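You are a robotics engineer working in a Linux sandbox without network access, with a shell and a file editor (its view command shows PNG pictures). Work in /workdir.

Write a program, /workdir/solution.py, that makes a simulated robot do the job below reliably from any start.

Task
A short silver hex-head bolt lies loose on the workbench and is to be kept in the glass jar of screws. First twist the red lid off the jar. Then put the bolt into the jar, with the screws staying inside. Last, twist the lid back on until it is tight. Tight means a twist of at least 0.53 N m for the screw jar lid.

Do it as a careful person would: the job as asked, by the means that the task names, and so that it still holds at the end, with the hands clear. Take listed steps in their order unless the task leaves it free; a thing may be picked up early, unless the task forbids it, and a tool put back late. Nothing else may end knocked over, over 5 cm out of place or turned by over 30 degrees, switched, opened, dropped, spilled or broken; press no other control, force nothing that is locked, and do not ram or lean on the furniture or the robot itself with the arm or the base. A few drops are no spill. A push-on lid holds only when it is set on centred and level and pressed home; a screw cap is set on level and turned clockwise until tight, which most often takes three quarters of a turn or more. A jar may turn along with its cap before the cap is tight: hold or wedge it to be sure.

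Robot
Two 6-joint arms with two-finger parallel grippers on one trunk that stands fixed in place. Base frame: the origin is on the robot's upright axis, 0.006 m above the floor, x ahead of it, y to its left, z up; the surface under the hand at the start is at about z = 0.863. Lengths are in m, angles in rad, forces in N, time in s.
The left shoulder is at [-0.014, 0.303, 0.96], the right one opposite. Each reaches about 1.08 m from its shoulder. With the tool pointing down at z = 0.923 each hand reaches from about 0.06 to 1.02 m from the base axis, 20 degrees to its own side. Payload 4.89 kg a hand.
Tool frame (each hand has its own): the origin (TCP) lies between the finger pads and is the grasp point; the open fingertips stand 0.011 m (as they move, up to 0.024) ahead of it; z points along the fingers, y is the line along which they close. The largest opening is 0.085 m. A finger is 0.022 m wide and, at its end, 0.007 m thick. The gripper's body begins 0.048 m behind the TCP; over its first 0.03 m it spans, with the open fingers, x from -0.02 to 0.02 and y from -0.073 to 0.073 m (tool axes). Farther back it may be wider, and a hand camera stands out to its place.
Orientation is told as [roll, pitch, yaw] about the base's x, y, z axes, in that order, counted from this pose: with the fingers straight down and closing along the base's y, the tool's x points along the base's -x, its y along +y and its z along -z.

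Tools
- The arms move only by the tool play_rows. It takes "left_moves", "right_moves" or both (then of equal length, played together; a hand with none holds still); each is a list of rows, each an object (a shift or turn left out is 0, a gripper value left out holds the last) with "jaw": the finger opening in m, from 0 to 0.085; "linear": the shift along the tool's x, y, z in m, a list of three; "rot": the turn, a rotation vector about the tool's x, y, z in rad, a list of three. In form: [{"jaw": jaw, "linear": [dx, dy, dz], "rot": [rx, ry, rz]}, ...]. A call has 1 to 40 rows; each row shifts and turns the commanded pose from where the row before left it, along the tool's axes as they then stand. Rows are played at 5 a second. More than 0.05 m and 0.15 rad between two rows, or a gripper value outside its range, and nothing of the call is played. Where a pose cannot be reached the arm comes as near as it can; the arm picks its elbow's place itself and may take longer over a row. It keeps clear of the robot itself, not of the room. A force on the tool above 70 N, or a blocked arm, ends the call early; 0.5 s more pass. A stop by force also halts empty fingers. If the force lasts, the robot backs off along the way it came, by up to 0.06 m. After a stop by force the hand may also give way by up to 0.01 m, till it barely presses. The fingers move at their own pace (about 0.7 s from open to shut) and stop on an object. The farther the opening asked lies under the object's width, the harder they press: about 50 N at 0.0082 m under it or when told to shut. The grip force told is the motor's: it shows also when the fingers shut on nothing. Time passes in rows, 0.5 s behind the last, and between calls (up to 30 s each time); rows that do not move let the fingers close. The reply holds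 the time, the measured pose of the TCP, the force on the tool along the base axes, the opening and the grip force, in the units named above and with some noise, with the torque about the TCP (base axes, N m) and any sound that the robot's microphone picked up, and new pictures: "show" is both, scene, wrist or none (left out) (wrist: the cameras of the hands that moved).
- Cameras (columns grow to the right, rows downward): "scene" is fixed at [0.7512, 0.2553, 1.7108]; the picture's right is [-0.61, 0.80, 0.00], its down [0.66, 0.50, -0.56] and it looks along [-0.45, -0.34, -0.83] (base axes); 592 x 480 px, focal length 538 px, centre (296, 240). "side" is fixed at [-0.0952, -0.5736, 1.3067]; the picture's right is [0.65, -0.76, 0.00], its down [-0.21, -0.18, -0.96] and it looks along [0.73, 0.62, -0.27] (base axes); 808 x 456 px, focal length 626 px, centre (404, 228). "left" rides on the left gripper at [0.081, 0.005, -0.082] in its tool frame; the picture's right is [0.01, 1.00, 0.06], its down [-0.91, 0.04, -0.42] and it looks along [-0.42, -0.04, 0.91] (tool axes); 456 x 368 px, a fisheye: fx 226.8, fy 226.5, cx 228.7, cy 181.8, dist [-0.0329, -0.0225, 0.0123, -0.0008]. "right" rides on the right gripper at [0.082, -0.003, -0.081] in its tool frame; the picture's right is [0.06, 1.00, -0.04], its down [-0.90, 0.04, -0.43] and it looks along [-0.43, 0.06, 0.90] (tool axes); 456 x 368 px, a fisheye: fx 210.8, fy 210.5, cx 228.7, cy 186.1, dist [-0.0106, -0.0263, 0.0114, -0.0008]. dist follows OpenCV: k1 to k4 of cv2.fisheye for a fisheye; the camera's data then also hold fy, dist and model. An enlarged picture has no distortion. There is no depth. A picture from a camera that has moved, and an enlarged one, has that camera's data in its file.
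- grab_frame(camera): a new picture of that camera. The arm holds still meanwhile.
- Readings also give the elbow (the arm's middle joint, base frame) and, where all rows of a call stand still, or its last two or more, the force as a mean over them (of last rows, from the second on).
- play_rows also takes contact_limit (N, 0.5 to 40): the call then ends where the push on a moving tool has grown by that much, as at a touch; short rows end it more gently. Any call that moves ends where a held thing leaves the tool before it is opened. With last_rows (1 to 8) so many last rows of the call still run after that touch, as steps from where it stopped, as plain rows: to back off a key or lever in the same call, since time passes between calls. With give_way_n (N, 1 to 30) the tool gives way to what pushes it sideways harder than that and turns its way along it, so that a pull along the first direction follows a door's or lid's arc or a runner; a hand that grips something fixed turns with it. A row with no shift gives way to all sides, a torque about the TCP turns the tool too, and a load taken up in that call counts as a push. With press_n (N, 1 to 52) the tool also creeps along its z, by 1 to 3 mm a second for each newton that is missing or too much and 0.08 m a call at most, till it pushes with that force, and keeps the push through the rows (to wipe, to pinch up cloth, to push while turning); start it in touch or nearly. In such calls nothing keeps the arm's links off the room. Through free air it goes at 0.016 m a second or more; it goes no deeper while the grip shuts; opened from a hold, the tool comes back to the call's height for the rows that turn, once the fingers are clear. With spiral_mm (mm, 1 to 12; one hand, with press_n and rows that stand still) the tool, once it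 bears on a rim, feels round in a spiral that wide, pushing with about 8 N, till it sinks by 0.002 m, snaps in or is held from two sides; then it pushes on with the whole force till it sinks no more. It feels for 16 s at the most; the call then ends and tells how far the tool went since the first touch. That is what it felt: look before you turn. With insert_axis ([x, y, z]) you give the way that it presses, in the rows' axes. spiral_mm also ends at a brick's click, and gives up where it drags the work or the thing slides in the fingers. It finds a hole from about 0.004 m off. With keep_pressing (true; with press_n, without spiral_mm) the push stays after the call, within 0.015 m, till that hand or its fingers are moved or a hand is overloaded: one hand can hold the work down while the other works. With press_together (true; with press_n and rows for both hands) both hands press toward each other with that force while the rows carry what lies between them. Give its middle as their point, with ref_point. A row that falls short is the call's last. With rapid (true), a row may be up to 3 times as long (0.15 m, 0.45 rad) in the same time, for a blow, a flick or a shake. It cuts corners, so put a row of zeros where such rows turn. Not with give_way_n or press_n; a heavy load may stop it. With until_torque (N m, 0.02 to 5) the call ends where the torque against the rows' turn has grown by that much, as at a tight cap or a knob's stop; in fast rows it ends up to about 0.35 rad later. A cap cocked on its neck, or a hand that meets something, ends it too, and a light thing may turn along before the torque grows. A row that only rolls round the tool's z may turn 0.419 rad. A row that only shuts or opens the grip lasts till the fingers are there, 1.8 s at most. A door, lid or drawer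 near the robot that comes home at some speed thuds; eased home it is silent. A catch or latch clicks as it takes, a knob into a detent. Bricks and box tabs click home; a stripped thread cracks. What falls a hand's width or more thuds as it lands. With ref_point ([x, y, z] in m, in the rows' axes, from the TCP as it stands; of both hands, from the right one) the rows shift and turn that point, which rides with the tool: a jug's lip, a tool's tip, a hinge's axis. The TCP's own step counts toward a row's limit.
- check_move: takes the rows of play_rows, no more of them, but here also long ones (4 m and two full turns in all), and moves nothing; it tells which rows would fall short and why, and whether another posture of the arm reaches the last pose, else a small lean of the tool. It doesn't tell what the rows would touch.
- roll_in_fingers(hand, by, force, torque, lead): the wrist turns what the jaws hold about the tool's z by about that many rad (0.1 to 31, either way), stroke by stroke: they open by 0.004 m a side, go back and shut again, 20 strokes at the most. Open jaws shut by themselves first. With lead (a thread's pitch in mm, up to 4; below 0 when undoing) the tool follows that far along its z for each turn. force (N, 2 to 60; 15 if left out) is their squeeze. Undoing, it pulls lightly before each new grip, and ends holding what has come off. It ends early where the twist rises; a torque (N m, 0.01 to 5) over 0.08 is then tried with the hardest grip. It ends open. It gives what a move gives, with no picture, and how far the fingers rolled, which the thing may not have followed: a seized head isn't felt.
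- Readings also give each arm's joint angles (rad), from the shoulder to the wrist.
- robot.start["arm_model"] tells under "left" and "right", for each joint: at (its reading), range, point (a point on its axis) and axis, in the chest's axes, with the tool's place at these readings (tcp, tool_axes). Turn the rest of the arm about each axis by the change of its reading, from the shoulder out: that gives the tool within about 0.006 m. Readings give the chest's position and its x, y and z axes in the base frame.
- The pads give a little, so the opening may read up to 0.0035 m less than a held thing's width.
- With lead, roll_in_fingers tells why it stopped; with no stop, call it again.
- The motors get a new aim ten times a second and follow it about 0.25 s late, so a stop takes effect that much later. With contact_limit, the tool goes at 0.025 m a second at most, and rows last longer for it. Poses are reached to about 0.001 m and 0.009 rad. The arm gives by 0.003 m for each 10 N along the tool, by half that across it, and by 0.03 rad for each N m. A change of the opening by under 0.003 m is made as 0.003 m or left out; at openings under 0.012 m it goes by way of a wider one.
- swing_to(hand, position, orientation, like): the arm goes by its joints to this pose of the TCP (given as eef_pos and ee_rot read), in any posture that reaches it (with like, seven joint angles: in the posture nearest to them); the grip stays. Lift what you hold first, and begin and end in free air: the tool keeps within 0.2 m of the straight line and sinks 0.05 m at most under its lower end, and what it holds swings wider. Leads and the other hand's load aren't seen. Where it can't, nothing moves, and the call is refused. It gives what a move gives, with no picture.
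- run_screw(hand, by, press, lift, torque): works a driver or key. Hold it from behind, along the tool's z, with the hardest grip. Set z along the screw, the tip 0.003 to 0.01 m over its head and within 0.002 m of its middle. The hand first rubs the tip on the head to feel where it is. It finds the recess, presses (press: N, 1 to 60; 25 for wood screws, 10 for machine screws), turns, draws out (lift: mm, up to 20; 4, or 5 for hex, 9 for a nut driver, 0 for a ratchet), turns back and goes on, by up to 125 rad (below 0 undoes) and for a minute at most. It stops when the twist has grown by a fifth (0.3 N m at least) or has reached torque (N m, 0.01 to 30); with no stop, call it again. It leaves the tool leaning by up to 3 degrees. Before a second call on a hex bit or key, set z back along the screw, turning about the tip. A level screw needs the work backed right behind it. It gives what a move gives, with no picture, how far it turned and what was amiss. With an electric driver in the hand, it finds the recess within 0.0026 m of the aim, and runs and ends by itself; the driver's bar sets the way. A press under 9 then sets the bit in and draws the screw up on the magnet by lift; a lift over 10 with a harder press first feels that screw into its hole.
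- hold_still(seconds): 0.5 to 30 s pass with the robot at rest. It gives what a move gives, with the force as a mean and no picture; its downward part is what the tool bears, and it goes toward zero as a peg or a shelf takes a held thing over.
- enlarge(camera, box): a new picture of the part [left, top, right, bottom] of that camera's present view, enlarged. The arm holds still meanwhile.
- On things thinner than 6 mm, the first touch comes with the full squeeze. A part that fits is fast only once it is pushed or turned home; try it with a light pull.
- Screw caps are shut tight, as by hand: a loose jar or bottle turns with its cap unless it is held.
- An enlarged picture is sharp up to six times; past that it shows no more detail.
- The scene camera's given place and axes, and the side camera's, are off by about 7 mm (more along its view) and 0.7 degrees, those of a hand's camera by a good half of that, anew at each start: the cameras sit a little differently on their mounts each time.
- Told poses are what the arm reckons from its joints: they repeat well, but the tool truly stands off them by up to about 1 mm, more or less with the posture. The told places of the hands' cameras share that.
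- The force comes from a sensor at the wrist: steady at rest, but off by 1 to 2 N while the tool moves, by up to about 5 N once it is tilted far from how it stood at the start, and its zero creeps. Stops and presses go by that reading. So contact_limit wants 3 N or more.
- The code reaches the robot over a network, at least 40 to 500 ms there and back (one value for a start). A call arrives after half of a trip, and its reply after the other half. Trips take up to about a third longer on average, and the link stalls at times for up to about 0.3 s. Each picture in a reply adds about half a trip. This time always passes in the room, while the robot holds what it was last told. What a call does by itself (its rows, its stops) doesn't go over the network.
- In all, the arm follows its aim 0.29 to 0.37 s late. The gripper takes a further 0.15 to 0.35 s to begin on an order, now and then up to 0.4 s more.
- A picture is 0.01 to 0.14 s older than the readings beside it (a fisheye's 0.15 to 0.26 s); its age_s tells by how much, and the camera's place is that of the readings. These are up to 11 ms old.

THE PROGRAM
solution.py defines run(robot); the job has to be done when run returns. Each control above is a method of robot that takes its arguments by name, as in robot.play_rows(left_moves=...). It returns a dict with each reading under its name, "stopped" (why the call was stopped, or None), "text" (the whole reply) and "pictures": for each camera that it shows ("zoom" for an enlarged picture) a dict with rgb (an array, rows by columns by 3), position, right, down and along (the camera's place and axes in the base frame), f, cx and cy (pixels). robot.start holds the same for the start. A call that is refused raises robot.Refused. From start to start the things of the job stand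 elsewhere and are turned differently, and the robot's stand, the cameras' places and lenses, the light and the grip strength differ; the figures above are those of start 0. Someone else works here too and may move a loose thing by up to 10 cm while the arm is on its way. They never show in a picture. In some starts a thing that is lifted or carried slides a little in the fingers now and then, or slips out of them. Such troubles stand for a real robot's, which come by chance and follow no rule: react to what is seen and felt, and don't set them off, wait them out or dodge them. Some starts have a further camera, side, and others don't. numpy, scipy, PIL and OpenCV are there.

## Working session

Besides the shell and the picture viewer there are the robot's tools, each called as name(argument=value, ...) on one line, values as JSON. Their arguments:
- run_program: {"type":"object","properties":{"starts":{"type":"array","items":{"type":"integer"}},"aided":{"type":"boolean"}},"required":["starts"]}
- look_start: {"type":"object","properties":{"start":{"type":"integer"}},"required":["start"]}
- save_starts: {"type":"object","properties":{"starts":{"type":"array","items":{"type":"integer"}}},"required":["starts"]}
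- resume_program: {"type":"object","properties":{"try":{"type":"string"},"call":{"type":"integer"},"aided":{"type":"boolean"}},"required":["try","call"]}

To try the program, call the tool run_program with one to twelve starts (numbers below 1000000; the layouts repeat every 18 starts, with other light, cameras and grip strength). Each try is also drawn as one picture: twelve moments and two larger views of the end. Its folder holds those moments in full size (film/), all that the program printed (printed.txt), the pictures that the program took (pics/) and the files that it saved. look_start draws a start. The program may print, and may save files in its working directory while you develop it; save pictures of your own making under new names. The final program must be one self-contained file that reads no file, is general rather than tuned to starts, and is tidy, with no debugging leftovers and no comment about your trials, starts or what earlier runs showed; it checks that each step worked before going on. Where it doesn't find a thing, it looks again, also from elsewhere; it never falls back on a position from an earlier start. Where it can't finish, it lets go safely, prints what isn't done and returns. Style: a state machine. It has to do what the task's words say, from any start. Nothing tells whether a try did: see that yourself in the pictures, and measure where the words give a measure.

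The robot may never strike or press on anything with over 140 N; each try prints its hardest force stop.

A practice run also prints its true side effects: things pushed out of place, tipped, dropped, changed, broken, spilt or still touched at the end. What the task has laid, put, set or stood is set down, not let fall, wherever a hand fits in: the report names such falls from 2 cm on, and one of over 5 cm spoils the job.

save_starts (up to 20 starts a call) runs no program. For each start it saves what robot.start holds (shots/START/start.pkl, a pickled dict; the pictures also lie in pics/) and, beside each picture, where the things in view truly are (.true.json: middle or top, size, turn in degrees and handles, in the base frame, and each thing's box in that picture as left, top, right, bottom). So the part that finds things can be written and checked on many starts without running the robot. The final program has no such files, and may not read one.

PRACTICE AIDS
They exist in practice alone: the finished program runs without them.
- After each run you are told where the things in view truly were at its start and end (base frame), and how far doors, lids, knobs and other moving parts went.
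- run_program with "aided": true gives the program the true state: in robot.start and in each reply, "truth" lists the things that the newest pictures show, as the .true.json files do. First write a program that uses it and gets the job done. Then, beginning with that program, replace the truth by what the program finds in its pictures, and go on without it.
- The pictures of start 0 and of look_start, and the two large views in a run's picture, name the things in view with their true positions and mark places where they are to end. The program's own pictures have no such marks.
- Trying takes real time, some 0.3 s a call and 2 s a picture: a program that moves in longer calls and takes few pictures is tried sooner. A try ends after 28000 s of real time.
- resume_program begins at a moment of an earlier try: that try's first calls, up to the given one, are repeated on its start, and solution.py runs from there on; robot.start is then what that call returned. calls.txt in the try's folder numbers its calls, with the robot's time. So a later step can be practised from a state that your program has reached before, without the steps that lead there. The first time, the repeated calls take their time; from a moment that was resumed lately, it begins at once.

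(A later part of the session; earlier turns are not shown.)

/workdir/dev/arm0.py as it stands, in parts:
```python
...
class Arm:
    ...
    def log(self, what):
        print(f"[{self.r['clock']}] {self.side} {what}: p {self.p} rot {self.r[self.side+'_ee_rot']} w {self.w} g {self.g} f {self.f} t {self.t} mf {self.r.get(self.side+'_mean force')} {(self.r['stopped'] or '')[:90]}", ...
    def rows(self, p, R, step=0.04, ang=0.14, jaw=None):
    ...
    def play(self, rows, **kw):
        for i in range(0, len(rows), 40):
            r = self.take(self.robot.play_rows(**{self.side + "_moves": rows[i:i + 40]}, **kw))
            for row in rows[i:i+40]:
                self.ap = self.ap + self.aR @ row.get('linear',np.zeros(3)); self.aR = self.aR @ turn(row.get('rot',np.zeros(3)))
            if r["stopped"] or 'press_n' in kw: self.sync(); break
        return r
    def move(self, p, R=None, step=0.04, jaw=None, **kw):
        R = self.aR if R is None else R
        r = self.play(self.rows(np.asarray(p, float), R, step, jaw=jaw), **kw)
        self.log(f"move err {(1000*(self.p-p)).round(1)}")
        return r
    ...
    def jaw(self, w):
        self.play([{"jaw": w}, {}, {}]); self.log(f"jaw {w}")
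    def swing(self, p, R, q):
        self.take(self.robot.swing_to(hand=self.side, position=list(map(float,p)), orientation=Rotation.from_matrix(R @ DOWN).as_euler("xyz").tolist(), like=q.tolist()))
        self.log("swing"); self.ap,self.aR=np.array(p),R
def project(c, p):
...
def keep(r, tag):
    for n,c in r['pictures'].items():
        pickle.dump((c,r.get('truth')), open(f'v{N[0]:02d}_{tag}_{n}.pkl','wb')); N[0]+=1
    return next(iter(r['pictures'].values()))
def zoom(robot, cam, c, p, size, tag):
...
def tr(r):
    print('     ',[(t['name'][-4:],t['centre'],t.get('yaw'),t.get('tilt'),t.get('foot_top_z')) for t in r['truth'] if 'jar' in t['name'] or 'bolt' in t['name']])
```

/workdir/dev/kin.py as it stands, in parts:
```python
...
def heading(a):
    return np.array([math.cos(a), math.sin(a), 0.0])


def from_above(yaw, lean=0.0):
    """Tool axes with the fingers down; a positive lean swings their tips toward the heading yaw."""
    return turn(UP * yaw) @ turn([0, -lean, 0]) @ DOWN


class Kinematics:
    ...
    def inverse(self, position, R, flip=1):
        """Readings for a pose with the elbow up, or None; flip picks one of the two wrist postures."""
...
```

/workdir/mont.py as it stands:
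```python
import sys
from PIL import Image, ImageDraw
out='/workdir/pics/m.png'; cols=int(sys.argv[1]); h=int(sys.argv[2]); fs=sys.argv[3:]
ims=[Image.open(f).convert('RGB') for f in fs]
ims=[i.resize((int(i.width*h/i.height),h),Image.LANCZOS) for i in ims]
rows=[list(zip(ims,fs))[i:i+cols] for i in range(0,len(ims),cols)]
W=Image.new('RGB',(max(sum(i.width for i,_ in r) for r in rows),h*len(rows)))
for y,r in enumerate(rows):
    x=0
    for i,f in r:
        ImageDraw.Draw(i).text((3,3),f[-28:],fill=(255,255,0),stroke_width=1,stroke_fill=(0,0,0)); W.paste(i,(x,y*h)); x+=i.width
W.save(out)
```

```bash
cd /workdir/runs/004_start0; cut -c1-250 printed.txt; tail -3 calls.txt; cd pics; python3 /workdir/mont.py 3 400 $(ls *.png | grep -v ^000)
```

```text
[1.5] left move err [-0.1  0.1  0.2]: p [0.3999 0.2001 1.2002] rot [-0.004, 0.0, 0.0] w 0.0853 g 0.0 f [ 0.7 -0.7  0. ] t [0.1  0.09 0.  ] mf None  {}
[5.5] left move err [ 0.3 -0.4 -0.5]: p [0.4003 0.1996 1.1195] rot [0.0, 0.0, 0.0] w 0.0853 g 0.0 f [0.3 0.  0.3] t [-0.01  0.04  0.01] mf None  {}
[9.4] left move err [-0.2 -0.2  0.2]: p [0.3998 0.1998 1.2002] rot [0.0, 0.0, 0.0] w 0.0853 g 0.1 f [ 0.2 -0.1 -0.6] t [ 0.02  0.02 -0.01] mf None  {}
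[13.3] left move err [ 0.2 -0.3  0.1]: p [0.4002 0.1997 1.1201] rot [0.0, 0.0, 0.0] w 0.0853 g 0.1 f [0.3 0.2 0.2] t [-0.02  0.04  0.  ] mf None  {}
[17.3] left move err [-0.6 -0.3 -0.3]: p [0.3994 0.1997 1.1997] rot [0.0, 0.0, 0.0] w 0.0853 g 0.1 f [ 0.3  0.2 -0.5] t [-0.03  0.03 -0.03] mf None  {}
[-0.0326 -0.521   0.      2.3662  0.2099 -1.1904 -0.024 ]
[21.3] right swing: p [ 0.4508 -0.209   1.108 ] rot [-0.039, 1.513, -2.831] w 0.0853 g 0.1 f [ 3.5  0.  -0.7] t [-0.05 -0.11  0.15] mf None  {}
[25.2] right move err [-0.3  0.2 -0.3]: p [ 0.5255 -0.181   1.1077] rot [-0.035, 1.513, -2.827] w 0.0853 g 0.1 f [ 2.5 -0.9 -1.2] t [-0.02 -0.21  0.2 ] mf None  {}
[29.2] right move err [-0.1  0.  -0.4]: p [ 0.4505 -0.2085  1.1076] rot [-0.035, 1.513, -2.827] w 0.0853 g 0.1 f [ 3.4  0.2 -1.1] t [-0.02 -0.18  0.12] mf None  {}
[33.1] right move err [ 0.3 -0.2 -0.1]: p [ 0.5261 -0.1814  1.1079] rot [-0.035, 1.513, -2.826] w 0.0853 g 0.1 f [ 3.8 -0.4 -2. ] t [ 0.   -0.31  0.2 ] mf None  {}
[37.1] right move err [-0.4  0.2 -0.5]: p [ 0.4502 -0.2083  1.1075] rot [-0.035, 1.513, -2.826] w 0.0853 g 0.1 f [ 2.5 -0.7 -1.6] t [ 0.03 -0.25  0.19] mf None  {}
[39.1] right move err [-0.4  0.2 -0.9]: p [ 0.4502 -0.2083  0.9071] rot [-0.031, 1.513, -2.824] w 0.0853 g 0.0 f [ 2.5 -0.6 -1.3] t [-0.01 -0.19  0.17] mf None  {}
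[41.9] right move err [-22.1  -7.5  -0.9]: p [ 0.4849 -0.1955  0.9071] rot [-0.016, 1.491, -2.813] w 0.0853 g 0.1 f [ 1.5 -0.5 -0.3] t [-0.07 -0.11  0.11] mf None stopped in row 6 (right hand): the force on the tool changed by as much as was asked; t
[43.7] right jaw 0.05: p [ 0.484  -0.1967  0.9072] rot [-0.021, 1.506, -2.817] w 0.0676 g 49.7 f [-1.5 -0.4 -1. ] t [0.02 0.01 0.06] mf [-0.86, 0.49, -0.34]  {}
[47.3] left move err [ 0.2 -0.5  1. ]: p [ 0.5072 -0.1885  1.086 ] rot [-0.003, 0.002, -1.745] w 0.0853 g 0.1 f [ 0.6  0.5 -0.2] t [-0.06  0.07  0.  ] mf None  {}
[50.8] left move err [ 0.  -0.4  0.5]: p [ 0.507  -0.1884  1.0455] rot [0.0, -0.002, 2.618] w 0.0853 g 0.1 f [ 0.2 -0.1  0.5] t [0.03 0.02 0.  ] mf None  {}
[54.5] left move err [-0.4 -0.3  0.1]: p [ 0.5066 -0.1883  0.9711] rot [0.0, -0.002, 2.618] w 0.0753 g 0.0 f [0.2 0.  0.4] t [ 0.    0.03 -0.01] mf None  {}
every row is in reach
[56.6] left jaw 0.05: p [ 0.5067 -0.1885  0.972 ] rot [0.003, 0.0, 2.618] w 0.0608 g 45.7 f [-1.1 -0.9  3.2] t [-0.13  0.08 -0.03] mf [-0.99, -1.2, 1.82]  {}
[58.9] left turn: p [ 0.5069 -0.1881  0.9723] rot [0.005, 0.0, 3.094] w 0.0608 g 45.1 f [-1.7 -2.5  2.5] t [-0.1   0.08 -0.02] mf [-1.62, -2.14, 2.8]  {}
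      [(' jar', [0.507, -0.188, 0.912], -164.0, 0, [0.863, 0.961]), ('bolt', [0.499, 0.186, 0.871], 39.0, 0, [0.863, 0.879]), (' lid', [0.507, -0.188, 0.958], -136.0, 0, [0.95, 0.965])]
[61.1] left turn: p [ 0.5071 -0.1885  0.9725] rot [0.004, -0.002, -2.7] w 0.0608 g 45.8 f [-1.  -2.1  2.3] t [-0.13  0.   -0.02] mf [-1.16, -0.85, 2.94]  {}
      [(' jar', [0.507, -0.189, 0.912], -164.0, 0, [0.863, 0.961]), ('bolt', [0.499, 0.186, 0.871], 39.0, 0, [0.863, 0.879]), (' lid', [0.507, -0.189, 0.958], -108.0, 0, [0.95, 0.966])]
[63.2] left turn: p [ 0.5071 -0.1884  0.9728] rot [0.004, -0.002, -2.223] w 0.0608 g 46.3 f [-1.3 -1.1  3.3] t [-0.03  0.07  0.  ] mf [-1.3, -1.06, 2.44]  {}
      [(' jar', [0.507, -0.189, 0.912], -164.0, 0, [0.863, 0.961]), ('bolt', [0.499, 0.186, 0.871], 39.0, 0, [0.863, 0.879]), (' lid', [0.507, -0.189, 0.958], -81.0, 0, [0.951, 0.966])]
[65.3] left turn: p [ 0.5069 -0.1887  0.9732] rot [0.005, 0.0, -1.742] w 0.0608 g 46.4 f [-0.3 -0.7  0.8] t [ 0.01 -0.09 -0.01] mf [-0.11, -0.47, 0.39]  {}
      [(' jar', [0.507, -0.189, 0.912], -164.0, 0, [0.863, 0.961]), ('bolt', [0.499, 0.186, 0.871], 39.0, 0, [0.863, 0.879]), (' lid', [0.507, -0.189, 0.959], -53.0, 0, [0.951, 0.966])]
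[67.5] left turn: p [ 0.507  -0.1889  0.9735] rot [0.003, -0.002, -1.264] w 0.0608 g 45.7 f [-2.3 -0.7  0.4] t [0.01 0.02 0.01] mf [-1.61, 0.4, 0.41]  {}
      [(' jar', [0.507, -0.189, 0.912], -164.0, 0, [0.863, 0.962]), ('bolt', [0.499, 0.186, 0.871], 39.0, 0, [0.863, 0.879]), (' lid', [0.507, -0.189, 0.959], -26.0, 0, [0.951, 0.967])]
[69.9] left turn: p [ 0.5068 -0.1882  0.974 ] rot [0.002, 0.0, -0.78] w 0.0605 g 45.7 f [-1.8 -2.4 -0.2] t [-0.02  0.01 -0.02] mf [-2.08, -1.39, 0.22]  {}
      [(' jar', [0.507, -0.189, 0.912], -164.0, 0, [0.863, 0.962]), ('bolt', [0.499, 0.186, 0.871], 39.0, 0, [0.863, 0.879]), (' lid', [0.507, -0.188, 0.959], 2.0, 0, [0.952, 0.967])]
[72.0] left turn: p [ 0.5068 -0.1885  0.9742] rot [0.003, 0.002, -0.299] w 0.0605 g 45.5 f [-3.2  0.1  0.4] t [ 0.06  0.13 -0.02] mf [-2.83, -0.29, 0.4]  {}
      [(' jar', [0.507, -0.189, 0.912], -164.0, 0, [0.863, 0.962]), ('bolt', [0.499, 0.186, 0.871], 39.0, 0, [0.863, 0.879]), (' lid', [0.507, -0.188, 0.96], 30.0, 0, [0.952, 0.967])]
[74.1] left turn: p [ 0.5067 -0.1882  0.9745] rot [0.005, 0.002, 0.183] w 0.0605 g 45.7 f [-2.  -1.3  0.4] t [ 0.12  0.12 -0.02] mf [-2.24, -1.08, 0.1]  {}
      [(' jar', [0.507, -0.188, 0.912], -164.0, 0, [0.863, 0.962]), ('bolt', [0.499, 0.186, 0.871], 39.0, 0, [0.863, 0.879]), (' lid', [0.507, -0.188, 0.96], 57.0, 0, [0.952, 0.967])]
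[76.5] left turn: p [ 0.5071 -0.1885  0.975 ] rot [0.008, 0.003, 0.658] w 0.0605 g 45.7 f [-3.5  0.   0.5] t [ 0.13  0.14 -0.01] mf [-3.49, -0.21, 0.08]  {}
      [(' jar', [0.507, -0.188, 0.912], -164.0, 0, [0.863, 0.962]), ('bolt', [0.499, 0.186, 0.871], 39.0, 0, [0.863, 0.879]), (' lid', [0.507, -0.188, 0.96], 85.0, 0, [0.952, 0.968])]
[78.6] left turn: p [ 0.5073 -0.1886  0.9754] rot [0.005, 0.002, 1.139] w 0.0605 g 45.6 f [-1.6  0.2 -0.7] t [ 0.06  0.06 -0.01] mf [-1.4, 0.09, -0.51]  {}
      [(' jar', [0.507, -0.188, 0.912], -164.0, 0, [0.863, 0.961]), ('bolt', [0.499, 0.186, 0.871], 39.0, 0, [0.863, 0.879]), (' lid', [0.507, -0.188, 0.961], 112.0, 0, [0.953, 0.968])]
[80.7] left turn: p [ 0.5071 -0.1885  0.9754] rot [0.002, -0.002, 1.613] w 0.0605 g 46.1 f [ 0.3 -0.2 -0.4] t [ 0.03  0.05 -0.02] mf [-0.2, -0.14, -0.36]  {}
      [(' jar', [0.507, -0.188, 0.912], -164.0, 0, [0.863, 0.961]), ('bolt', [0.499, 0.186, 0.871], 39.0, 0, [0.863, 0.879]), (' lid', [0.507, -0.188, 0.961], 139.0, 1, [0.953, 0.968])]
[82.9] left turn: p [ 0.5068 -0.1882  0.9755] rot [0.003, -0.002, 2.096] w 0.0605 g 45.8 f [ 0.2 -0.6 -0.3] t [0.04 0.05 0.  ] mf [0.29, -0.14, -0.22]  {}
      [(' jar', [0.507, -0.188, 0.912], -164.0, 0, [0.863, 0.961]), ('bolt', [0.499, 0.186, 0.871], 39.0, 0, [0.863, 0.879]), (' lid', [0.507, -0.188, 0.961], 167.0, 0, [0.953, 0.969])]
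[84.7] left move err [ 0.9 -0.6  2.5]: p [ 0.5079 -0.1886  0.9963] rot [0.003, -0.002, 2.096] w 0.0605 g 45.7 f [ 0.4 -0.2  0. ] t [ 0.04  0.04 -0.01] mf None  {}
      [(' jar', [0.507, -0.188, 0.912], -164.0, 0, [0.863, 0.961]), ('bolt', [0.499, 0.186, 0.871], 39.0, 0, [0.863, 0.879]), (' lid', [0.508, -0.188, 0.982], 167.0, 0, [0.974, 0.989])]
35 83.0 s grab_frame
36 84.7 s play_rows
37 84.8 s grab_frame
```

View /workdir/pics/m.png

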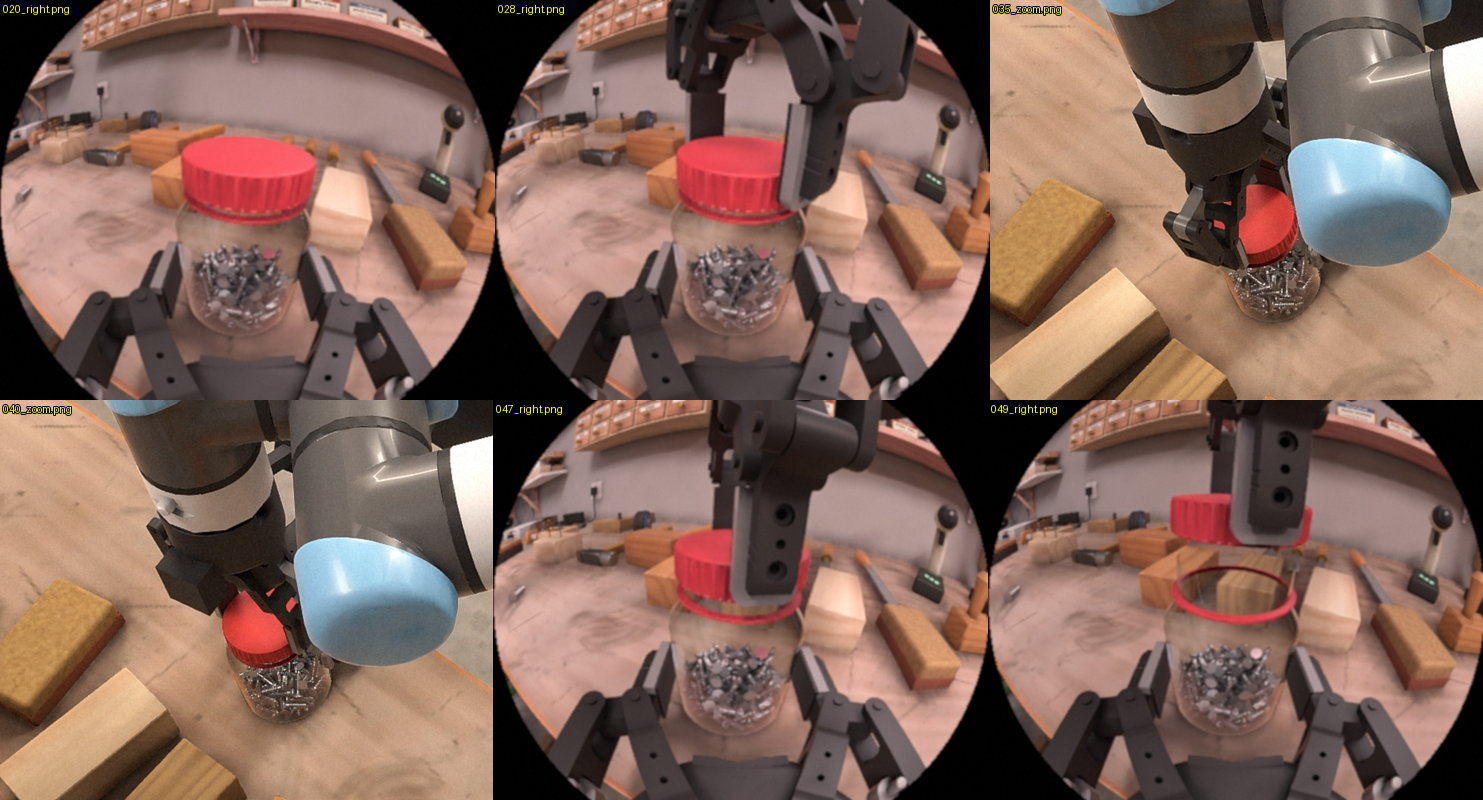

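```bash
cd /workdir/dev && cat > e2.py <<'E'
def run(robot):
    T = {t['name']: t for t in robot.start['truth']}
    L, R = Arm(robot, 'left'), Arm(robot, 'right')
    z0 = T['screw jar']['foot_top_z'][0]
    L.move([0.5,0.1,1.1],jaw=0.061)
    h=math.radians(90)
    Rh = from_above(h+math.pi, -math.pi / 2 -0.1)
    p=np.array([0.5,-0.2,1.08])
    q = R.kin.inverse(p, Rh, -1); print(q)
    if q is None: q = R.kin.inverse(p, Rh, 1)
    R.swing(p, Rh, q)
    c=keep(robot.grab_frame(camera='right'),'hand')
    zoom(robot,'right',c,L.p+[0,0,0.06],0.12,'side'); print(L.p,L.R)
    L.move(L.ap,from_above(-math.pi/2))
    zoom(robot,'right',c,L.p+[0,0,0.06],0.12,'front'); print(L.p,L.R)
    L.jaw(0.016)
    zoom(robot,'right',c,L.p+[0,0,0.06],0.12,'front'); print(L.p,L.R)
    for lean,z in [(0,0.035),(0.8,0.04),(1.1,0.05),(1.3,0.07),(1.45,0.08)]:
        Rl=from_above(math.radians(90),-lean)
        L.move([0.5,0.06,z0+0.15],Rl)
        L.move([0.5,0.06,z0+z],Rl,contact_limit=5)
        L.move([0.5,0.06,z0],Rl,step=0.002,contact_limit=3)
        print('LEAN',lean,L.p[2]-z0,L.q)
        L.move([0.5,0.06,z0+0.15],Rl)
E
cat kin.py arm0.py e2.py > ../solution.py
```

```text
(no output)
```

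run_program(starts=[0], aided=true)

```text
start 0: the program ran to its end; ended at 68 s after 28 calls; force stops 0; side effects: none; picture: runs/005_start0/film.png
truly, at the start (base frame, m): screw jar middle [0.507, -0.188, 0.912], turned -164.0 degrees; short hex bolt middle [0.499, 0.186, 0.871], turned 39.0 degrees; screw jar lid middle [0.507, -0.188, 0.957], turned -164.0 degrees; cordless screwdriver bit middle [0.73, -0.43, 1.028], turned to -0.0 degrees (shut 0.0, open 360.0); pine block middle [0.646, -0.259, 0.883], turned -6.0 degrees; cork sanding block middle [0.606, -0.359, 0.879], turned 10.0 degrees; oak block middle [0.657, -0.169, 0.883], turned 2.0 degrees; beech block middle [0.646, -0.079, 0.883], turned 4.0 degrees
truly, at the end (base frame, m): screw jar middle [0.507, -0.188, 0.912], turned -164.0 degrees; short hex bolt middle [0.502, 0.189, 0.871], turned 36.0 degrees; screw jar lid middle [0.507, -0.188, 0.957], turned -164.0 degrees; beech block middle [0.646, -0.079, 0.883], turned 4.0 degrees; pine block middle [0.646, -0.259, 0.883], turned -6.0 degrees; oak block middle [0.657, -0.169, 0.883], turned 2.0 degrees; joiner mallet middle [0.791, 0.012, 0.891], turned 175.0 degrees; cork sanding block middle [0.606, -0.359, 0.879], turned 10.0 degrees; cross-pein hammer middle [0.798, 0.156, 0.875], turned -177.0 degrees; cordless screwdriver bit middle [0.73, -0.43, 1.028], turned to -0.0 degrees (shut 0.0, open 360.0); nailing block middle [0.666, 0.321, 0.888], turned 90.0 degrees; joiner bench bit drawer middle [0.63, -0.042, 0.677], slid to 0.0 (shut 0.0, open 0.336); wooden smoothing plane middle [0.666, -0.559, 0.918], turned 95.0 degrees; tape measure middle [0.896, 0.221, 0.897], turned 20.0 degrees; wide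 bench chisel middle [0.861, -0.159, 0.876], turned 3.0 degrees; medium bench chisel middle [0.861, -0.209, 0.876], turned 0.0 degrees
truly, parts that move: cordless screwdriver bit turns from 0 (shut) to 360 (open) degrees: -0 at the start, -0 to -0 on the way, -0 at the end; joiner bench bit drawer slides from 0 (shut) to 336 (open) mm: 0 at the start, 0 to 0 on the way, 0 at the end; joiner bench marking drawer slides from 0 (shut) to 336 (open) mm: 0 at the start, 0 to 0 on the way, 0 at the end
2  0. ]: p [0.4992 0.0602 1.013 ] rot [-0.005, 0.803, 1.564] w 0.0161 g 0.0 f [ 1.9  0.3 -0.6] t [-0.1   0.15 -0.18] mf None  {}
[37.5] left move err [0.1 0.2 0.2]: p [0.5001 0.0602 1.0132] rot [-0.007, 1.101, 1.562] w 0.0161 g 0.1 f [1.8 0.8 0. ] t [-0.06  0.08 -0.21] mf None  {}
[42.2] left move err [-0.4  0.1 -0.1]: p [0.4996 0.0601 0.9129] rot [-0.007, 1.101, 1.562] w 0.0161 g 0.0 f [1.9 0.2 0.4] t [ 0.04  0.09 -0.22] mf None  {}
[46.2] left move err [-0.1  0.1 22.2]: p [0.4999 0.0601 0.8852] rot [-0.007, 1.1, 1.564] w 0.0161 g 0.0 f [2.  0.4 0. ] t [-0.03  0.1  -0.22] mf None stopped in row 17 (left hand): the force on the tool changed by as much as was asked; the  {}
LEAN 1.1 0.022199999999999998 [0.023 0.433 0.    2.274 2.749 0.471 1.616]
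[47.8] left move err [-0.2  0.1  0.4]: p [0.4998 0.0601 1.0134] rot [-0.005, 1.099, 1.564] w 0.0161 g 0.1 f [ 2.3  0.2 -0.6] t [-0.09  0.11 -0.28] mf None  {}
[48.9] left move err [ 0.  -0.2  0.9]: p [0.5    0.0598 1.0139] rot [0.007, 1.298, 1.576] w 0.0161 g 0.0 f [ 1.7  0.6 -0.7] t [-0.12  0.04 -0.2 ] mf None  {}
[52.9] left move err [ 0.1 -0.4  0.2]: p [0.5001 0.0596 0.9332] rot [0.011, 1.298, 1.58] w 0.0161 g 0.0 f [2.  1.1 0.1] t [-0.01  0.04 -0.25] mf None  {}
[57.0] left move err [-0.3  0.4 41. ]: p [0.4997 0.0604 0.904 ] rot [0.01, 1.295, 1.578] w 0.0161 g 0.0 f [2.  0.5 0.3] t [ 0.    0.04 -0.26] mf None stopped in row 17 (left hand): the force on the tool changed by as much as was asked; the  {}
LEAN 1.3 0.041000000000000036 [-0.016  0.466  0.     2.29   2.688  0.278  1.504]
[58.3] left move err [-0.5  0.7  0.2]: p [0.4995 0.0607 1.0132] rot [-0.01, 1.305, 1.56] w 0.0161 g 0.0 f [ 2.2  0.4 -0.3] t [-0.05  0.06 -0.29] mf None  {}
[59.4] left move err [ 0.1  0.5 -0.1]: p [0.5001 0.0605 1.0129] rot [0.019, 1.457, 1.59] w 0.0161 g 0.0 f [1.8 0.9 0.3] t [ 0.03 -0.01 -0.25] mf None  {}
[63.0] left move err [-0.1 -0.3 -0.3]: p [0.4999 0.0597 0.9427] rot [0.019, 1.456, 1.588] w 0.0161 g 0.1 f [1.9 0.6 0.2] t [ 0.02  0.   -0.25] mf None  {}
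[66.4] left move err [-0.5  0.8 56.2]: p [0.4995 0.0608 0.9192] rot [0.023, 1.451, 1.592] w 0.0161 g 0.0 f [1.8 0.3 1.1] t [ 0.11  0.02 -0.26] mf None stopped in row 14 (left hand): the force on the tool changed by as much as was asked; the  {}
LEAN 1.45 0.05620000000000003 [-0.035  0.466  0.     2.286  2.459  0.126  1.279]
[67.7] left move err [0.7 0.2 0.3]: p [0.5007 0.0602 1.0133] rot [-0.035, 1.449, 1.536] w 0.0161 g 0.0 f [ 2.1  0.8 -1. ] t [-0.15  0.   -0.28] mf None  {}
```

```bash
cd /workdir/runs/005_start0; grep LEAN printed.txt; ls *.pkl; cat ../../dev/kin.py ../../dev/arm0.py > /tmp/a.py; cat >> /tmp/a.py <<'E'
import glob
o=[]
for f in sorted(glob.glob('v*zoom.pkl')):
    c,_=pickle.load(open(f,'rb'))
    X,Z=np.meshgrid(np.arange(-300,300)*0.0004,(400-np.arange(500))*0.0004)
    u=project(c,np.stack([0.5+X,0.1+0*X,1.1+Z],-1)).astype(np.float32)
    im=cv2.remap(c['rgb'][...,::-1],u[...,0],u[...,1],cv2.INTER_CUBIC); im=(255*(im/255.)**0.6).astype(np.uint8)
    for k in range(0,600,50):
        im[::3,k]=(0,255,0); cv2.putText(im,str(int((k-300)*0.4)),(k+2,495),0,0.4,(0,0,255))
    for k in range(0,500,50):
        im[k,::3]=(0,255,0); cv2.putText(im,str(int((400-k)*0.4)),(2,k+12),0,0.4,(0,0,255))
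    o.append(im)
cv2.imwrite('/workdir/pics/m.png',np.hstack(o))
E
python3 /tmp/a.py
```

```text
LEAN 0 0.024700000000000055 [0.449 0.328 0.    1.876 2.203 1.571 2.021]
LEAN 0.8 0.025000000000000022 [0.115 0.316 0.    2.208 2.649 0.775 1.74 ]
LEAN 1.1 0.022199999999999998 [0.023 0.433 0.    2.274 2.749 0.471 1.616]
LEAN 1.3 0.041000000000000036 [-0.016  0.466  0.     2.29   2.688  0.278  1.504]
LEAN 1.45 0.05620000000000003 [-0.035  0.466  0.     2.286  2.459  0.126  1.279]
v00_hand_right.pkl
v01_side_zoom.pkl
v02_front_zoom.pkl
v03_front_zoom.pkl
```

View /workdir/pics/m.png

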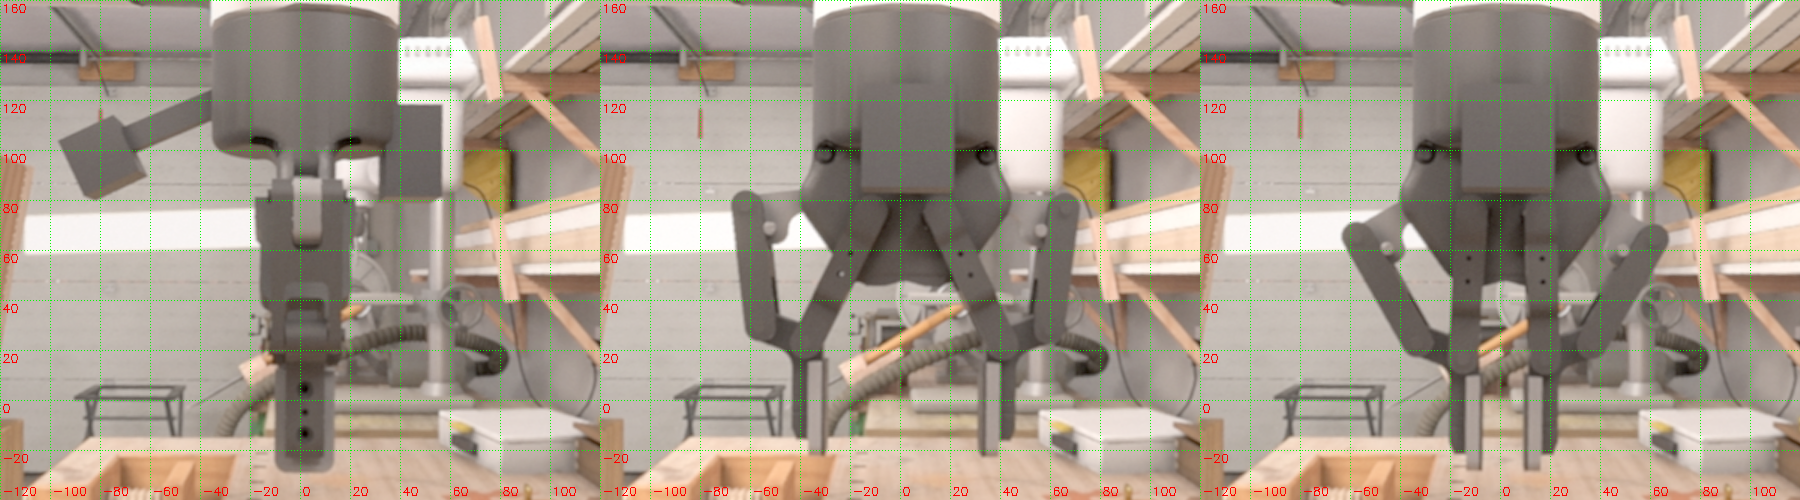

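```bash
cd /workdir/dev && cat > e3.py <<'E'
def run(robot):
    T = {t['name']: t for t in robot.start['truth']}
    L, R = Arm(robot, 'left'), Arm(robot, 'right')
    jar = np.array(T['screw jar']['centre']); z0 = T['screw jar']['foot_top_z'][0]
    bolt = np.array(T['short hex bolt']['centre']); by=math.radians(T['short hex bolt']['yaw'])
    def over(p,yaw,tag,size=0.05):
        Rr=from_above(yaw); L.move(p+[0,0,0.08]-Rr[:,0]*0.081,Rr); L.play([{},{}],show='wrist'); c=keep(L.r,tag); zoom(robot,'left',c,p,size,tag)
    L.move([0.4,0.2,1.2])
    h=math.radians(20)
    Rh = from_above(h+math.pi, -math.pi / 2 + 0.05)
    g = np.array([*jar[:2], z0 + 0.059])-0.002*heading(h)
    pre = g - 0.06 * heading(h)
    R.swing(pre + [0, 0, 0.2], Rh, R.kin.inverse(pre + [0, 0, 0.2], Rh, -1))
    R.move(pre, Rh)
    R.move(g, Rh, step=0.01, contact_limit=8)
    R.jaw(0.05)
    top = np.array([*jar[:2], z0 + 0.102])
    L.move(top + [0, 0, 0.12], from_above(math.radians(-100)))
    RL = from_above(math.radians(-210))
    L.move(top + [0, 0, 0.04], RL)
    L.move(top + [0, 0, 0.008], RL, contact_limit=8, jaw=0.075)
    print(robot.check_move(left_moves=[{'rot':[0,0,-0.15]}]*39)['text'])
    L.jaw(0.05)
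    keep(robot.grab_frame(camera='right'),'grip')
    for i in range(6):
        L.play([{'rot':[0,0,-0.12],'linear':[0,0,-0.004*0.12/6.283-(0.0002 if i==2 else 0)]}]*8+[{},{},{}]); L.log('turn')
    L.move(L.ap+[0,0,0.02],contact_limit=8); tr(L.r)
    park=np.array([0.5,-0.03,z0])
    L.move(park+[0,0,0.14]); L.move(park+[0,0,0.14],from_above(0.5)); L.move(park+[0,0,0.035])
    L.move(park+[0,0,0.01],step=0.002,contact_limit=3); tr(L.r); zp=L.p[2]
    L.jaw(0.08); tr(L.r)
    L.move(park+[0,0,0.08]); over(park+[0,0,0.015],0,'lid')
    over(bolt,0,'bolt')
    a=heading(by); lean=0.8
    Rb=from_above(by,-lean)
    corner=np.array([*(bolt+0.013*a)[:2],z0])
    p=corner-Rb@[-0.011,0,0.024]
    print(L.kin.inverse(p,Rb))
    L.move(p+[0,0,0.05],Rb,jaw=0.025); L.move(p+[0,0,0.015])
    L.move(p-[0,0,0.01],step=0.002,contact_limit=3)
    L.move(L.ap+[0,0,0.0015]); L.jaw(0); tr(L.r)
    L.move(L.ap+[0,0,0.08]); tr(L.r)
    Ri=from_above(math.radians(-70))
    L.move(L.ap+[0,0,0.08],Ri,show='wrist'); keep(L.r,'inhand'); tr(L.r)
    c=np.array([*jar[:2],z0])
    L.move(c+[0,0,0.17]-Ri[:,0]*0.010); tr(L.r); keep(robot.grab_frame(camera='right'),'above')
    L.move(c+[0,0,0.125]-Ri[:,0]*0.006,contact_limit=3); tr(L.r)
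    L.move(c+[0,0,0.11]-Ri[:,0]*0.002,step=0.002,contact_limit=3); tr(L.r)
    L.move(c+[0,0,0.088]-Ri[:,0]*0.002,step=0.002,contact_limit=3); tr(L.r); keep(robot.grab_frame(camera='right'),'in')
    L.jaw(0.015); tr(L.r)
    L.move(L.ap+[0,0,0.06],contact_limit=5); tr(L.r); keep(robot.grab_frame(camera='right'),'out')
    L.move(L.ap+[0,0,0.05],jaw=0.08)
    over(top,math.radians(-70),'open')
    Rp=from_above(0.5)
    L.move(park+[0,0,0.16],Rp); L.move([*park[:2],zp+0.03]); L.move([*park[:2],zp],contact_limit=5); L.jaw(0.05); tr(L.r)
    L.move(park+[0,0,0.14]); L.move(L.ap,from_above(2.1)); L.move(top+[0,0,0.035]); tr(L.r)
    L.move(top+[0,0,0.005],step=0.002,contact_limit=3); tr(L.r); keep(robot.grab_frame(camera='right'),'seat')
    L.move(L.ap-[0,0,0.0015])
    for i in range(40):
        L.play([{'rot':[0,0,0.12],'linear':[0,0,0.0035*0.12/6.283]}]*5+[{},{},{}],until_torque=0.2); L.log('turn')
        if L.r['stopped'] or L.q[6]<-2.4: break
    tr(L.r)
    L.jaw(0.075); L.play([{'rot':[0,0,-0.12]}]*10); L.jaw(0.05)
    for i in range(40):
        L.play([{'rot':[0,0,0.04]}]+[{},{},{}]); print(L.r['left_ee_rot'][2],L.t[2],L.f[2],L.p[2],end=' | ')
        if abs(L.t[2])>0.9: break
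    tr(L.r)
    L.jaw(0.08); L.move(L.ap+[0,0,0.1]); R.jaw(0.085); R.move(pre); tr(R.r)
E
sed -i "s/ p {self.p} rot {self.r\[self.side+'_ee_rot'\]} w {self.w} g {self.g} f {self.f} t {self.t} mf {self.r.get(self.side+'_mean force')} {(self.r\['stopped'\] or '')\[:90\]}/ p {self.p} w {self.w} g {self.g} f {self.f} t {self.t[2]} {(self.r['stopped'] or '')[:50]}/; s/,t.get('foot_top_z')) for t/) for t/" arm0.py; cat kin.py arm0.py e3.py > ../solution.py; echo "    print(' '*2000)" >> ../solution.py
```

```text
(no output)
```

run_program(starts=[0], aided=true)

```text
start 0: the program ran to its end; ended at 148 s after 77 calls; force stops 0; side effects: none; picture: runs/006_start0/film.png
truly, at the start (base frame, m): screw jar middle [0.507, -0.188, 0.912], turned -164.0 degrees; short hex bolt middle [0.499, 0.186, 0.871], turned 39.0 degrees; screw jar lid middle [0.507, -0.188, 0.957], turned -164.0 degrees; cordless screwdriver bit middle [0.73, -0.43, 1.028], turned to -0.0 degrees (shut 0.0, open 360.0); pine block middle [0.646, -0.259, 0.883], turned -6.0 degrees; cork sanding block middle [0.606, -0.359, 0.879], turned 10.0 degrees; oak block middle [0.657, -0.169, 0.883], turned 2.0 degrees; beech block middle [0.646, -0.079, 0.883], turned 4.0 degrees
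truly, at the end (base frame, m): screw jar middle [0.507, -0.188, 0.912], turned -165.0 degrees; short hex bolt middle [0.508, -0.197, 0.898], turned -58.0 degrees; screw jar lid middle [0.507, -0.188, 0.957], turned -104.0 degrees; pine block middle [0.646, -0.259, 0.883], turned -6.0 degrees; oak block middle [0.657, -0.169, 0.883], turned 2.0 degrees; cork sanding block middle [0.606, -0.359, 0.879], turned 10.0 degrees; beech block middle [0.646, -0.079, 0.883], turned 4.0 degrees; cordless screwdriver bit middle [0.73, -0.43, 1.028], turned to -0.0 degrees (shut 0.0, open 360.0); joiner bench bit drawer middle [0.63, -0.042, 0.677], slid to 0.0 (shut 0.0, open 0.336); joiner mallet middle [0.791, 0.012, 0.891], turned 175.0 degrees; wooden smoothing plane middle [0.666, -0.559, 0.918], turned 95.0 degrees; wide bench chisel middle [0.861, -0.159, 0.876], turned 3.0 degrees; medium bench chisel middle [0.861, -0.209, 0.876], turned 0.0 degrees; narrow bench chisel middle [0.861, -0.259, 0.876], turned -3.0 degrees; cabinet rasp middle [0.826, -0.35, 0.876], turned 2.0 degrees
truly, parts that move: cordless screwdriver bit turns from 0 (shut) to 360 (open) degrees: -0 at the start, -0 to -0 on the way, -0 at the end; joiner bench bit drawer slides from 0 (shut) to 336 (open) mm: 0 at the start, 0 to 0 on the way, 0 at the end; joiner bench fixings drawer slides from 0 (shut) to 336 (open) mm: 0 at the start, 0 to 0 on the way, 0 at the end; steel nail slides from 0 (shut) to 21 (open) mm: 0 at the start, 0 to 0 on the way, 0 at the end; copper nail slides from 0 (shut) to 21 (open) mm: 0 at the start, 0 to 0 on the way, 0 at the end; joiner bench marking drawer slides from 0 (shut) to 336 (open) mm: 0 at the start, 0 to 0 on the way, 0 at the end; cordless screwdriver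 trigger slides from 0 (shut) to 8 (open) mm: -0 at the start, -0 to -0 on the way, -0 at the end
0 f [ 0.4  0.2 -0.9] t 0.0  {}
[145.4] left move err [-0.1  0.4 -0.6]: p [ 0.5072 -0.1882  1.0743] w 0.0803 g 0.0 f [ 0.7 -0.1 -0.6] t -0.02  {}
[147.1] right jaw 0.085: p [ 0.5054 -0.1889  0.9215] w 0.0853 g 0.0 f [ 2.9 -0.9 -0.8] t 0.24  {}
[148.3] right move err [ 0.6  0.4 -0.4]: p [ 0.4493 -0.2088  0.9216] w 0.0853 g 0.1 f [ 2.9  0.1 -1.1] t 0.08  {}
      [(' jar', [0.507, -0.188, 0.912], -165.0, 0), ('bolt', [0.508, -0.197, 0.898], -58.0, 17), (' lid', [0.507, -0.188, 0.957], -104.0, 0)]
```

```bash
cd /workdir/runs/006_start0; cut -c1-200 printed.txt | sed -E "s/\(' jar', \[0.507, -0.188, 0.912\], -164.0, 0\), //; s/move err \[[^]]*\]//; s/ \{\}//"; cd pics; python3 /workdir/mont.py 4 368 $(ls *.png | grep -v ^000)
```

```text
[1.5] left : p [0.3999 0.2001 1.2002] w 0.0853 g 0.0 f [ 0.7 -0.7  0. ] t 0.0 
[5.5] right swing: p [ 0.449  -0.2088  1.1217] w 0.0853 g 0.1 f [ 2.6  0.1 -1.4] t 0.08 
[7.4] right : p [ 0.4482 -0.2091  0.9219] w 0.0853 g 0.1 f [ 3.  -0.8 -1.5] t 0.22 
[10.5] right : p [ 0.5048 -0.1887  0.9216] w 0.0853 g 0.1 f [ 2.2 -0.5 -1. ] t 0.12 
[12.5] right jaw 0.05: p [ 0.5048 -0.1888  0.9217] w 0.0713 g 49.9 f [ 1.6 -0.8 -1.1] t 0.12 
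[15.8] left : p [ 0.5067 -0.1881  1.0858] w 0.0853 g 0.0 f [-0.1  0.8 -0.2] t 0.0 
[19.4] left : p [ 0.5067 -0.1886  1.0055] w 0.0853 g 0.0 f [ 0.7 -0.3  0.4] t 0.02 
[21.4] left : p [ 0.5069 -0.189   0.9739] w 0.0753 g 0.1 f [ 0.2 -0.2  0.5] t -0.01 
every row is in reach
[23.5] left jaw 0.05: p [ 0.5069 -0.1889  0.9744] w 0.0608 g 45.8 f [ 0.8 -0.2  1.4] t -0.01 
[26.7] left turn: p [ 0.5069 -0.188   0.9747] w 0.0608 g 46.4 f [0.4 0.1 0.3] t -0.01 
[29.7] left turn: p [ 0.507  -0.1883  0.9754] w 0.0608 g 45.7 f [-1.6  2.6  0.9] t -0.02 
[32.6] left turn: p [ 0.5067 -0.1884  0.9764] w 0.0608 g 45.8 f [-1.3  2.2 -4.2] t -0.01 
[35.6] left turn: p [ 0.5067 -0.1882  0.9768] w 0.0608 g 45.7 f [-2.7 -0.6 -3.9] t -0.01 
[38.5] left turn: p [ 0.5072 -0.1886  0.9794] w 0.0608 g 45.7 f [ 0.2 -0.3 -0.1] t 0.0 
[41.4] left turn: p [ 0.507  -0.1887  0.9802] w 0.0608 g 45.7 f [0.6 0.2 0. ] t -0.01 
[42.9] left : p [ 0.5072 -0.1886  1.0001] w 0.0608 g 45.1 f [ 0.2 -0.6 -0.3] t -0.01 
      [('bolt', [0.499, 0.186, 0.871], 39.0, 0), (' lid', [0.507, -0.188, 0.983], 167.0, 0)]
[44.5] left : p [ 0.4987 -0.0301  1.0048] w 0.0608 g 45.5 f [ 0.  -0.3 -0.1] t 0.01 
[47.6] left : p [ 0.4991 -0.0308  1.0047] w 0.0608 g 45.5 f [ 0.7 -0.3 -0.5] t 0.0 
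[49.0] left : p [ 0.4993 -0.0303  0.8998] w 0.0608 g 45.2 f [0.7 0.3 0. ] t 0.01 
[51.4] left : p [ 0.4991 -0.0301  0.8879] w 0.0608 g 45.2 f [0.3 0.2 1.2] t 0.02 stopped in row 9 (left hand): the force on the too
      [('bolt', [0.499, 0.186, 0.871], 39.0, 0), (' lid', [0.5, -0.03, 0.871], 75.0, 0)]
[53.2] left jaw 0.08: p [ 0.4991 -0.0301  0.8879] w 0.0803 g 0.1 f [0.2 0.1 0.4] t 0.0 
      [('bolt', [0.499, 0.186, 0.871], 39.0, 0), (' lid', [0.5, -0.03, 0.871], 75.0, 0)]
[54.3] left : p [ 0.5    -0.0303  0.943 ] w 0.0803 g 0.1 f [ 0.3 -0.3 -0.3] t -0.02 
[55.8] left : p [ 0.5812 -0.0303  0.9581] w 0.0803 g 0.0 f [ 0.  -0.4  0. ] t -0.02 
[59.3] left : p [0.58   0.1861 0.9513] w 0.0803 g 0.0 f [ 0.5 -0.2  0.4] t 0.0 
[-0.0391  0.4546  0.      1.7181  1.4828  1.1275  0.4794]
[63.1] left : p [0.5168 0.1998 0.9387] w 0.0251 g 0.1 f [1.  0.5 0.8] t -0.02 
[64.0] left : p [0.5166 0.1998 0.9035] w 0.0251 g 0.0 f [1.3 0.2 0.2] t -0.05 
[67.0] left : p [0.5172 0.2003 0.888 ] w 0.0251 g 0.0 f [1.  0.3 0.8] t -0.04 stopped in row 10 (left hand): the force on the to
[68.0] left : p [0.5173 0.2003 0.8891] w 0.0251 g 0.1 f [1.1 0.3 0.3] t -0.02 
[70.0] left jaw 0: p [0.5173 0.2003 0.889 ] w 0.0099 g 49.6 f [0.6 0.3 0.4] t -0.01 
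      [('bolt', [0.499, 0.186, 0.871], 39.0, 0), (' lid', [0.5, -0.03, 0.871], 75.0, 0)]
[71.1] left : p [0.517  0.2005 0.97  ] w 0.0099 g 50.1 f [ 1.2  0.4 -1.1] t -0.03 
      [('bolt', [0.499, 0.186, 0.952], 39.0, 0), (' lid', [0.5, -0.03, 0.871], 75.0, 0)]
[74.9] left : p [0.5168 0.1996 1.0498] w 0.0099 g 49.7 f [ 0.  -0.2 -0.3] t 0.0 
      [('bolt', [0.516, 0.204, 1.021], -71.0, 46), (' lid', [0.5, -0.03, 0.871], 75.0, 0)]
[77.7] left : p [ 0.5104 -0.1982  1.0328] w 0.0099 g 49.2 f [ 0.6  0.  -0.5] t -0.01 
      [('bolt', [0.509, -0.194, 1.003], -70.0, 46), (' lid', [0.5, -0.03, 0.871], 75.0, 0)]
[80.4] left : p [ 0.5089 -0.1934  0.988 ] w 0.0099 g 50.0 f [-0.3  0.  -0.6] t 0.01 
      [('bolt', [0.508, -0.19, 0.959], -70.0, 46), (' lid', [0.5, -0.03, 0.871], 75.0, 0)]
[82.8] left : p [ 0.5076 -0.1901  0.9726] w 0.0099 g 49.2 f [ 0.4  0.  -0.3] t 0.0 
      [('bolt', [0.507, -0.186, 0.943], -70.0, 46), (' lid', [0.5, -0.03, 0.871], 75.0, 0)]
[85.9] left : p [ 0.5073 -0.1901  0.9509] w 0.0099 g 49.8 f [ 0.4 -0.1  0. ] t 0.01 
      [('bolt', [0.506, -0.186, 0.922], -70.0, 46), (' lid', [0.5, -0.03, 0.871], 75.0, 0)]
[87.9] left jaw 0.015: p [ 0.5073 -0.1901  0.9511] w 0.0149 g 0.1 f [ 0.5 -0.4  0.4] t 0.0 
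      [('bolt', [0.508, -0.196, 0.9], -60.0, 22), (' lid', [0.5, -0.03, 0.871], 75.0, 0)]
[91.0] left : p [ 0.5074 -0.1892  1.0111] w 0.0149 g 0.1 f [ 0.3  0.1 -0.4] t 0.0 
      [('bolt', [0.508, -0.196, 0.9], -60.0, 22), (' lid', [0.5, -0.03, 0.871], 75.0, 0)]
[92.9] left : p [ 0.5072 -0.1893  1.0609] w 0.0809 g 0.1 f [ 0.5 -0.1 -0.2] t -0.03 
[94.3] left : p [ 0.5346 -0.2639  1.0452] w 0.0809 g 0.0 f [ 0.7  0.3 -0.1] t 0.0 
[99.0] left : p [ 0.5004 -0.0295  1.0225] w 0.0809 g 0.0 f [ 0.8  0.  -0.1] t 0.01 
[100.4] left : p [ 0.4994 -0.0298  0.918 ] w 0.0809 g 0.1 f [0.2 0.1 0. ] t 0.0 
[102.3] left : p [ 0.4997 -0.0296  0.8881] w 0.0809 g 0.1 f [0.3 0.3 0.2] t 0.01 
[104.2] left jaw 0.05: p [ 0.4997 -0.0296  0.8884] w 0.0605 g 48.5 f [0.3 0.2 0.2] t 0.01 
      [('bolt', [0.508, -0.196, 0.899], -59.0, 20), (' lid', [0.5, -0.03, 0.871], 75.0, 0)]
[105.6] left : p [ 0.4996 -0.0297  1.0034] w 0.0605 g 48.8 f [ 0.8  0.2 -0.8] t -0.02 
[108.7] left : p [ 0.5    -0.0297  1.0032] w 0.0605 g 49.0 f [ 0.  -0.3 -0.2] t 0.0 
[110.2] left : p [ 0.5068 -0.1884  1.0008] w 0.0605 g 48.8 f [ 0.9  0.6 -0.2] t 0.0 
      [('bolt', [0.508, -0.196, 0.899], -58.0, 19), (' lid', [0.507, -0.189, 0.983], 167.0, 0)]
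[113.5] left : p [ 0.5069 -0.1881  0.9778] w 0.0605 g 49.0 f [-0.2  0.1  0.3] t -0.01 stopped in row 13 (left hand): the force on the to
      [('bolt', [0.508, -0.196, 0.898], -58.0, 18), (' lid', [0.507, -0.188, 0.96], 167.0, 0)]
[114.7] left : p [ 0.5071 -0.1879  0.9778] w 0.0605 g 48.6 f [-2.3 -1.4  2.2] t -0.01 
[117.0] left turn: p [ 0.507  -0.1878  0.9774] w 0.0605 g 48.7 f [-0.8 -0.1  4.7] t 0.02 
[119.3] left turn: p [ 0.5071 -0.1878  0.977 ] w 0.0605 g 48.7 f [-0.6 -0.2  4.4] t 0.02 
[121.7] left turn: p [ 0.5071 -0.1879  0.9766] w 0.0605 g 47.7 f [-1.4  0.6  5.9] t -0.03 
[124.0] left turn: p [ 0.5068 -0.1882  0.9762] w 0.0605 g 47.8 f [-0.3 -0.5  3.8] t 0.01 
[126.3] left turn: p [ 0.5069 -0.1883  0.9758] w 0.0605 g 48.5 f [-1.1 -0.2  4.2] t 0.0 
[128.6] left turn: p [ 0.5071 -0.1883  0.9755] w 0.0605 g 48.1 f [-1.6 -0.2  4.6] t 0.01 
[130.9] left turn: p [ 0.507  -0.1883  0.9751] w 0.0605 g 48.4 f [-1.7 -0.1  4.4] t 0.02 
[132.8] left turn: p [ 0.5073 -0.1886  0.9749] w 0.0605 g 48.1 f [-1.2  0.2  0.7] t 0.16 stopped in row 6 (left hand): the torque grew by t
      [(' jar', [0.508, -0.189, 0.912], -165.0, 0), ('bolt', [0.509, -0.197, 0.898], -58.0, 17), (' lid', [0.508, -0.189, 0.957], -104.0, 0)]
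[134.6] left jaw 0.075: p [ 0.5072 -0.1886  0.9749] w 0.0756 g 0.1 f [0.3 0.3 0.1] t 0.01 
[139.3] left jaw 0.05: p [ 0.5072 -0.1884  0.975 ] w 0.0605 g 45.3 f [0.  0.9 0.9] t 0.01 
-1.466 0.53 -0.1 0.975 | -1.489 1.13 0.4 0.975 |       [(' jar', [0.507, -0.189, 0.912], -167.0, 0), ('bolt', [0.508, -0.198, 0.898], -60.0, 18), (' lid', [0.507, -0.189, 0.957], -107.0, 0)]
[144.1] left jaw 0.08: p [ 0.5073 -0.1883  0.9748] w 0.0803 g 0.0 f [ 0.4  0.2 -0.9] t 0.0 
[145.4] left : p [ 0.5072 -0.1882  1.0743] w 0.0803 g 0.0 f [ 0.7 -0.1 -0.6] t -0.02 
[147.1] right jaw 0.085: p [ 0.5054 -0.1889  0.9215] w 0.0853 g 0.0 f [ 2.9 -0.9 -0.8] t 0.24 
[148.3] right : p [ 0.4493 -0.2088  0.9216] w 0.0853 g 0.1 f [ 2.9  0.1 -1.1] t 0.08 
      [(' jar', [0.507, -0.188, 0.912], -165.0, 0), ('bolt', [0.508, -0.197, 0.898], -58.0, 17), (' lid', [0.507, -0.188, 0.957], -104.0, 0)]
                                                                                                                                                                                                        
```

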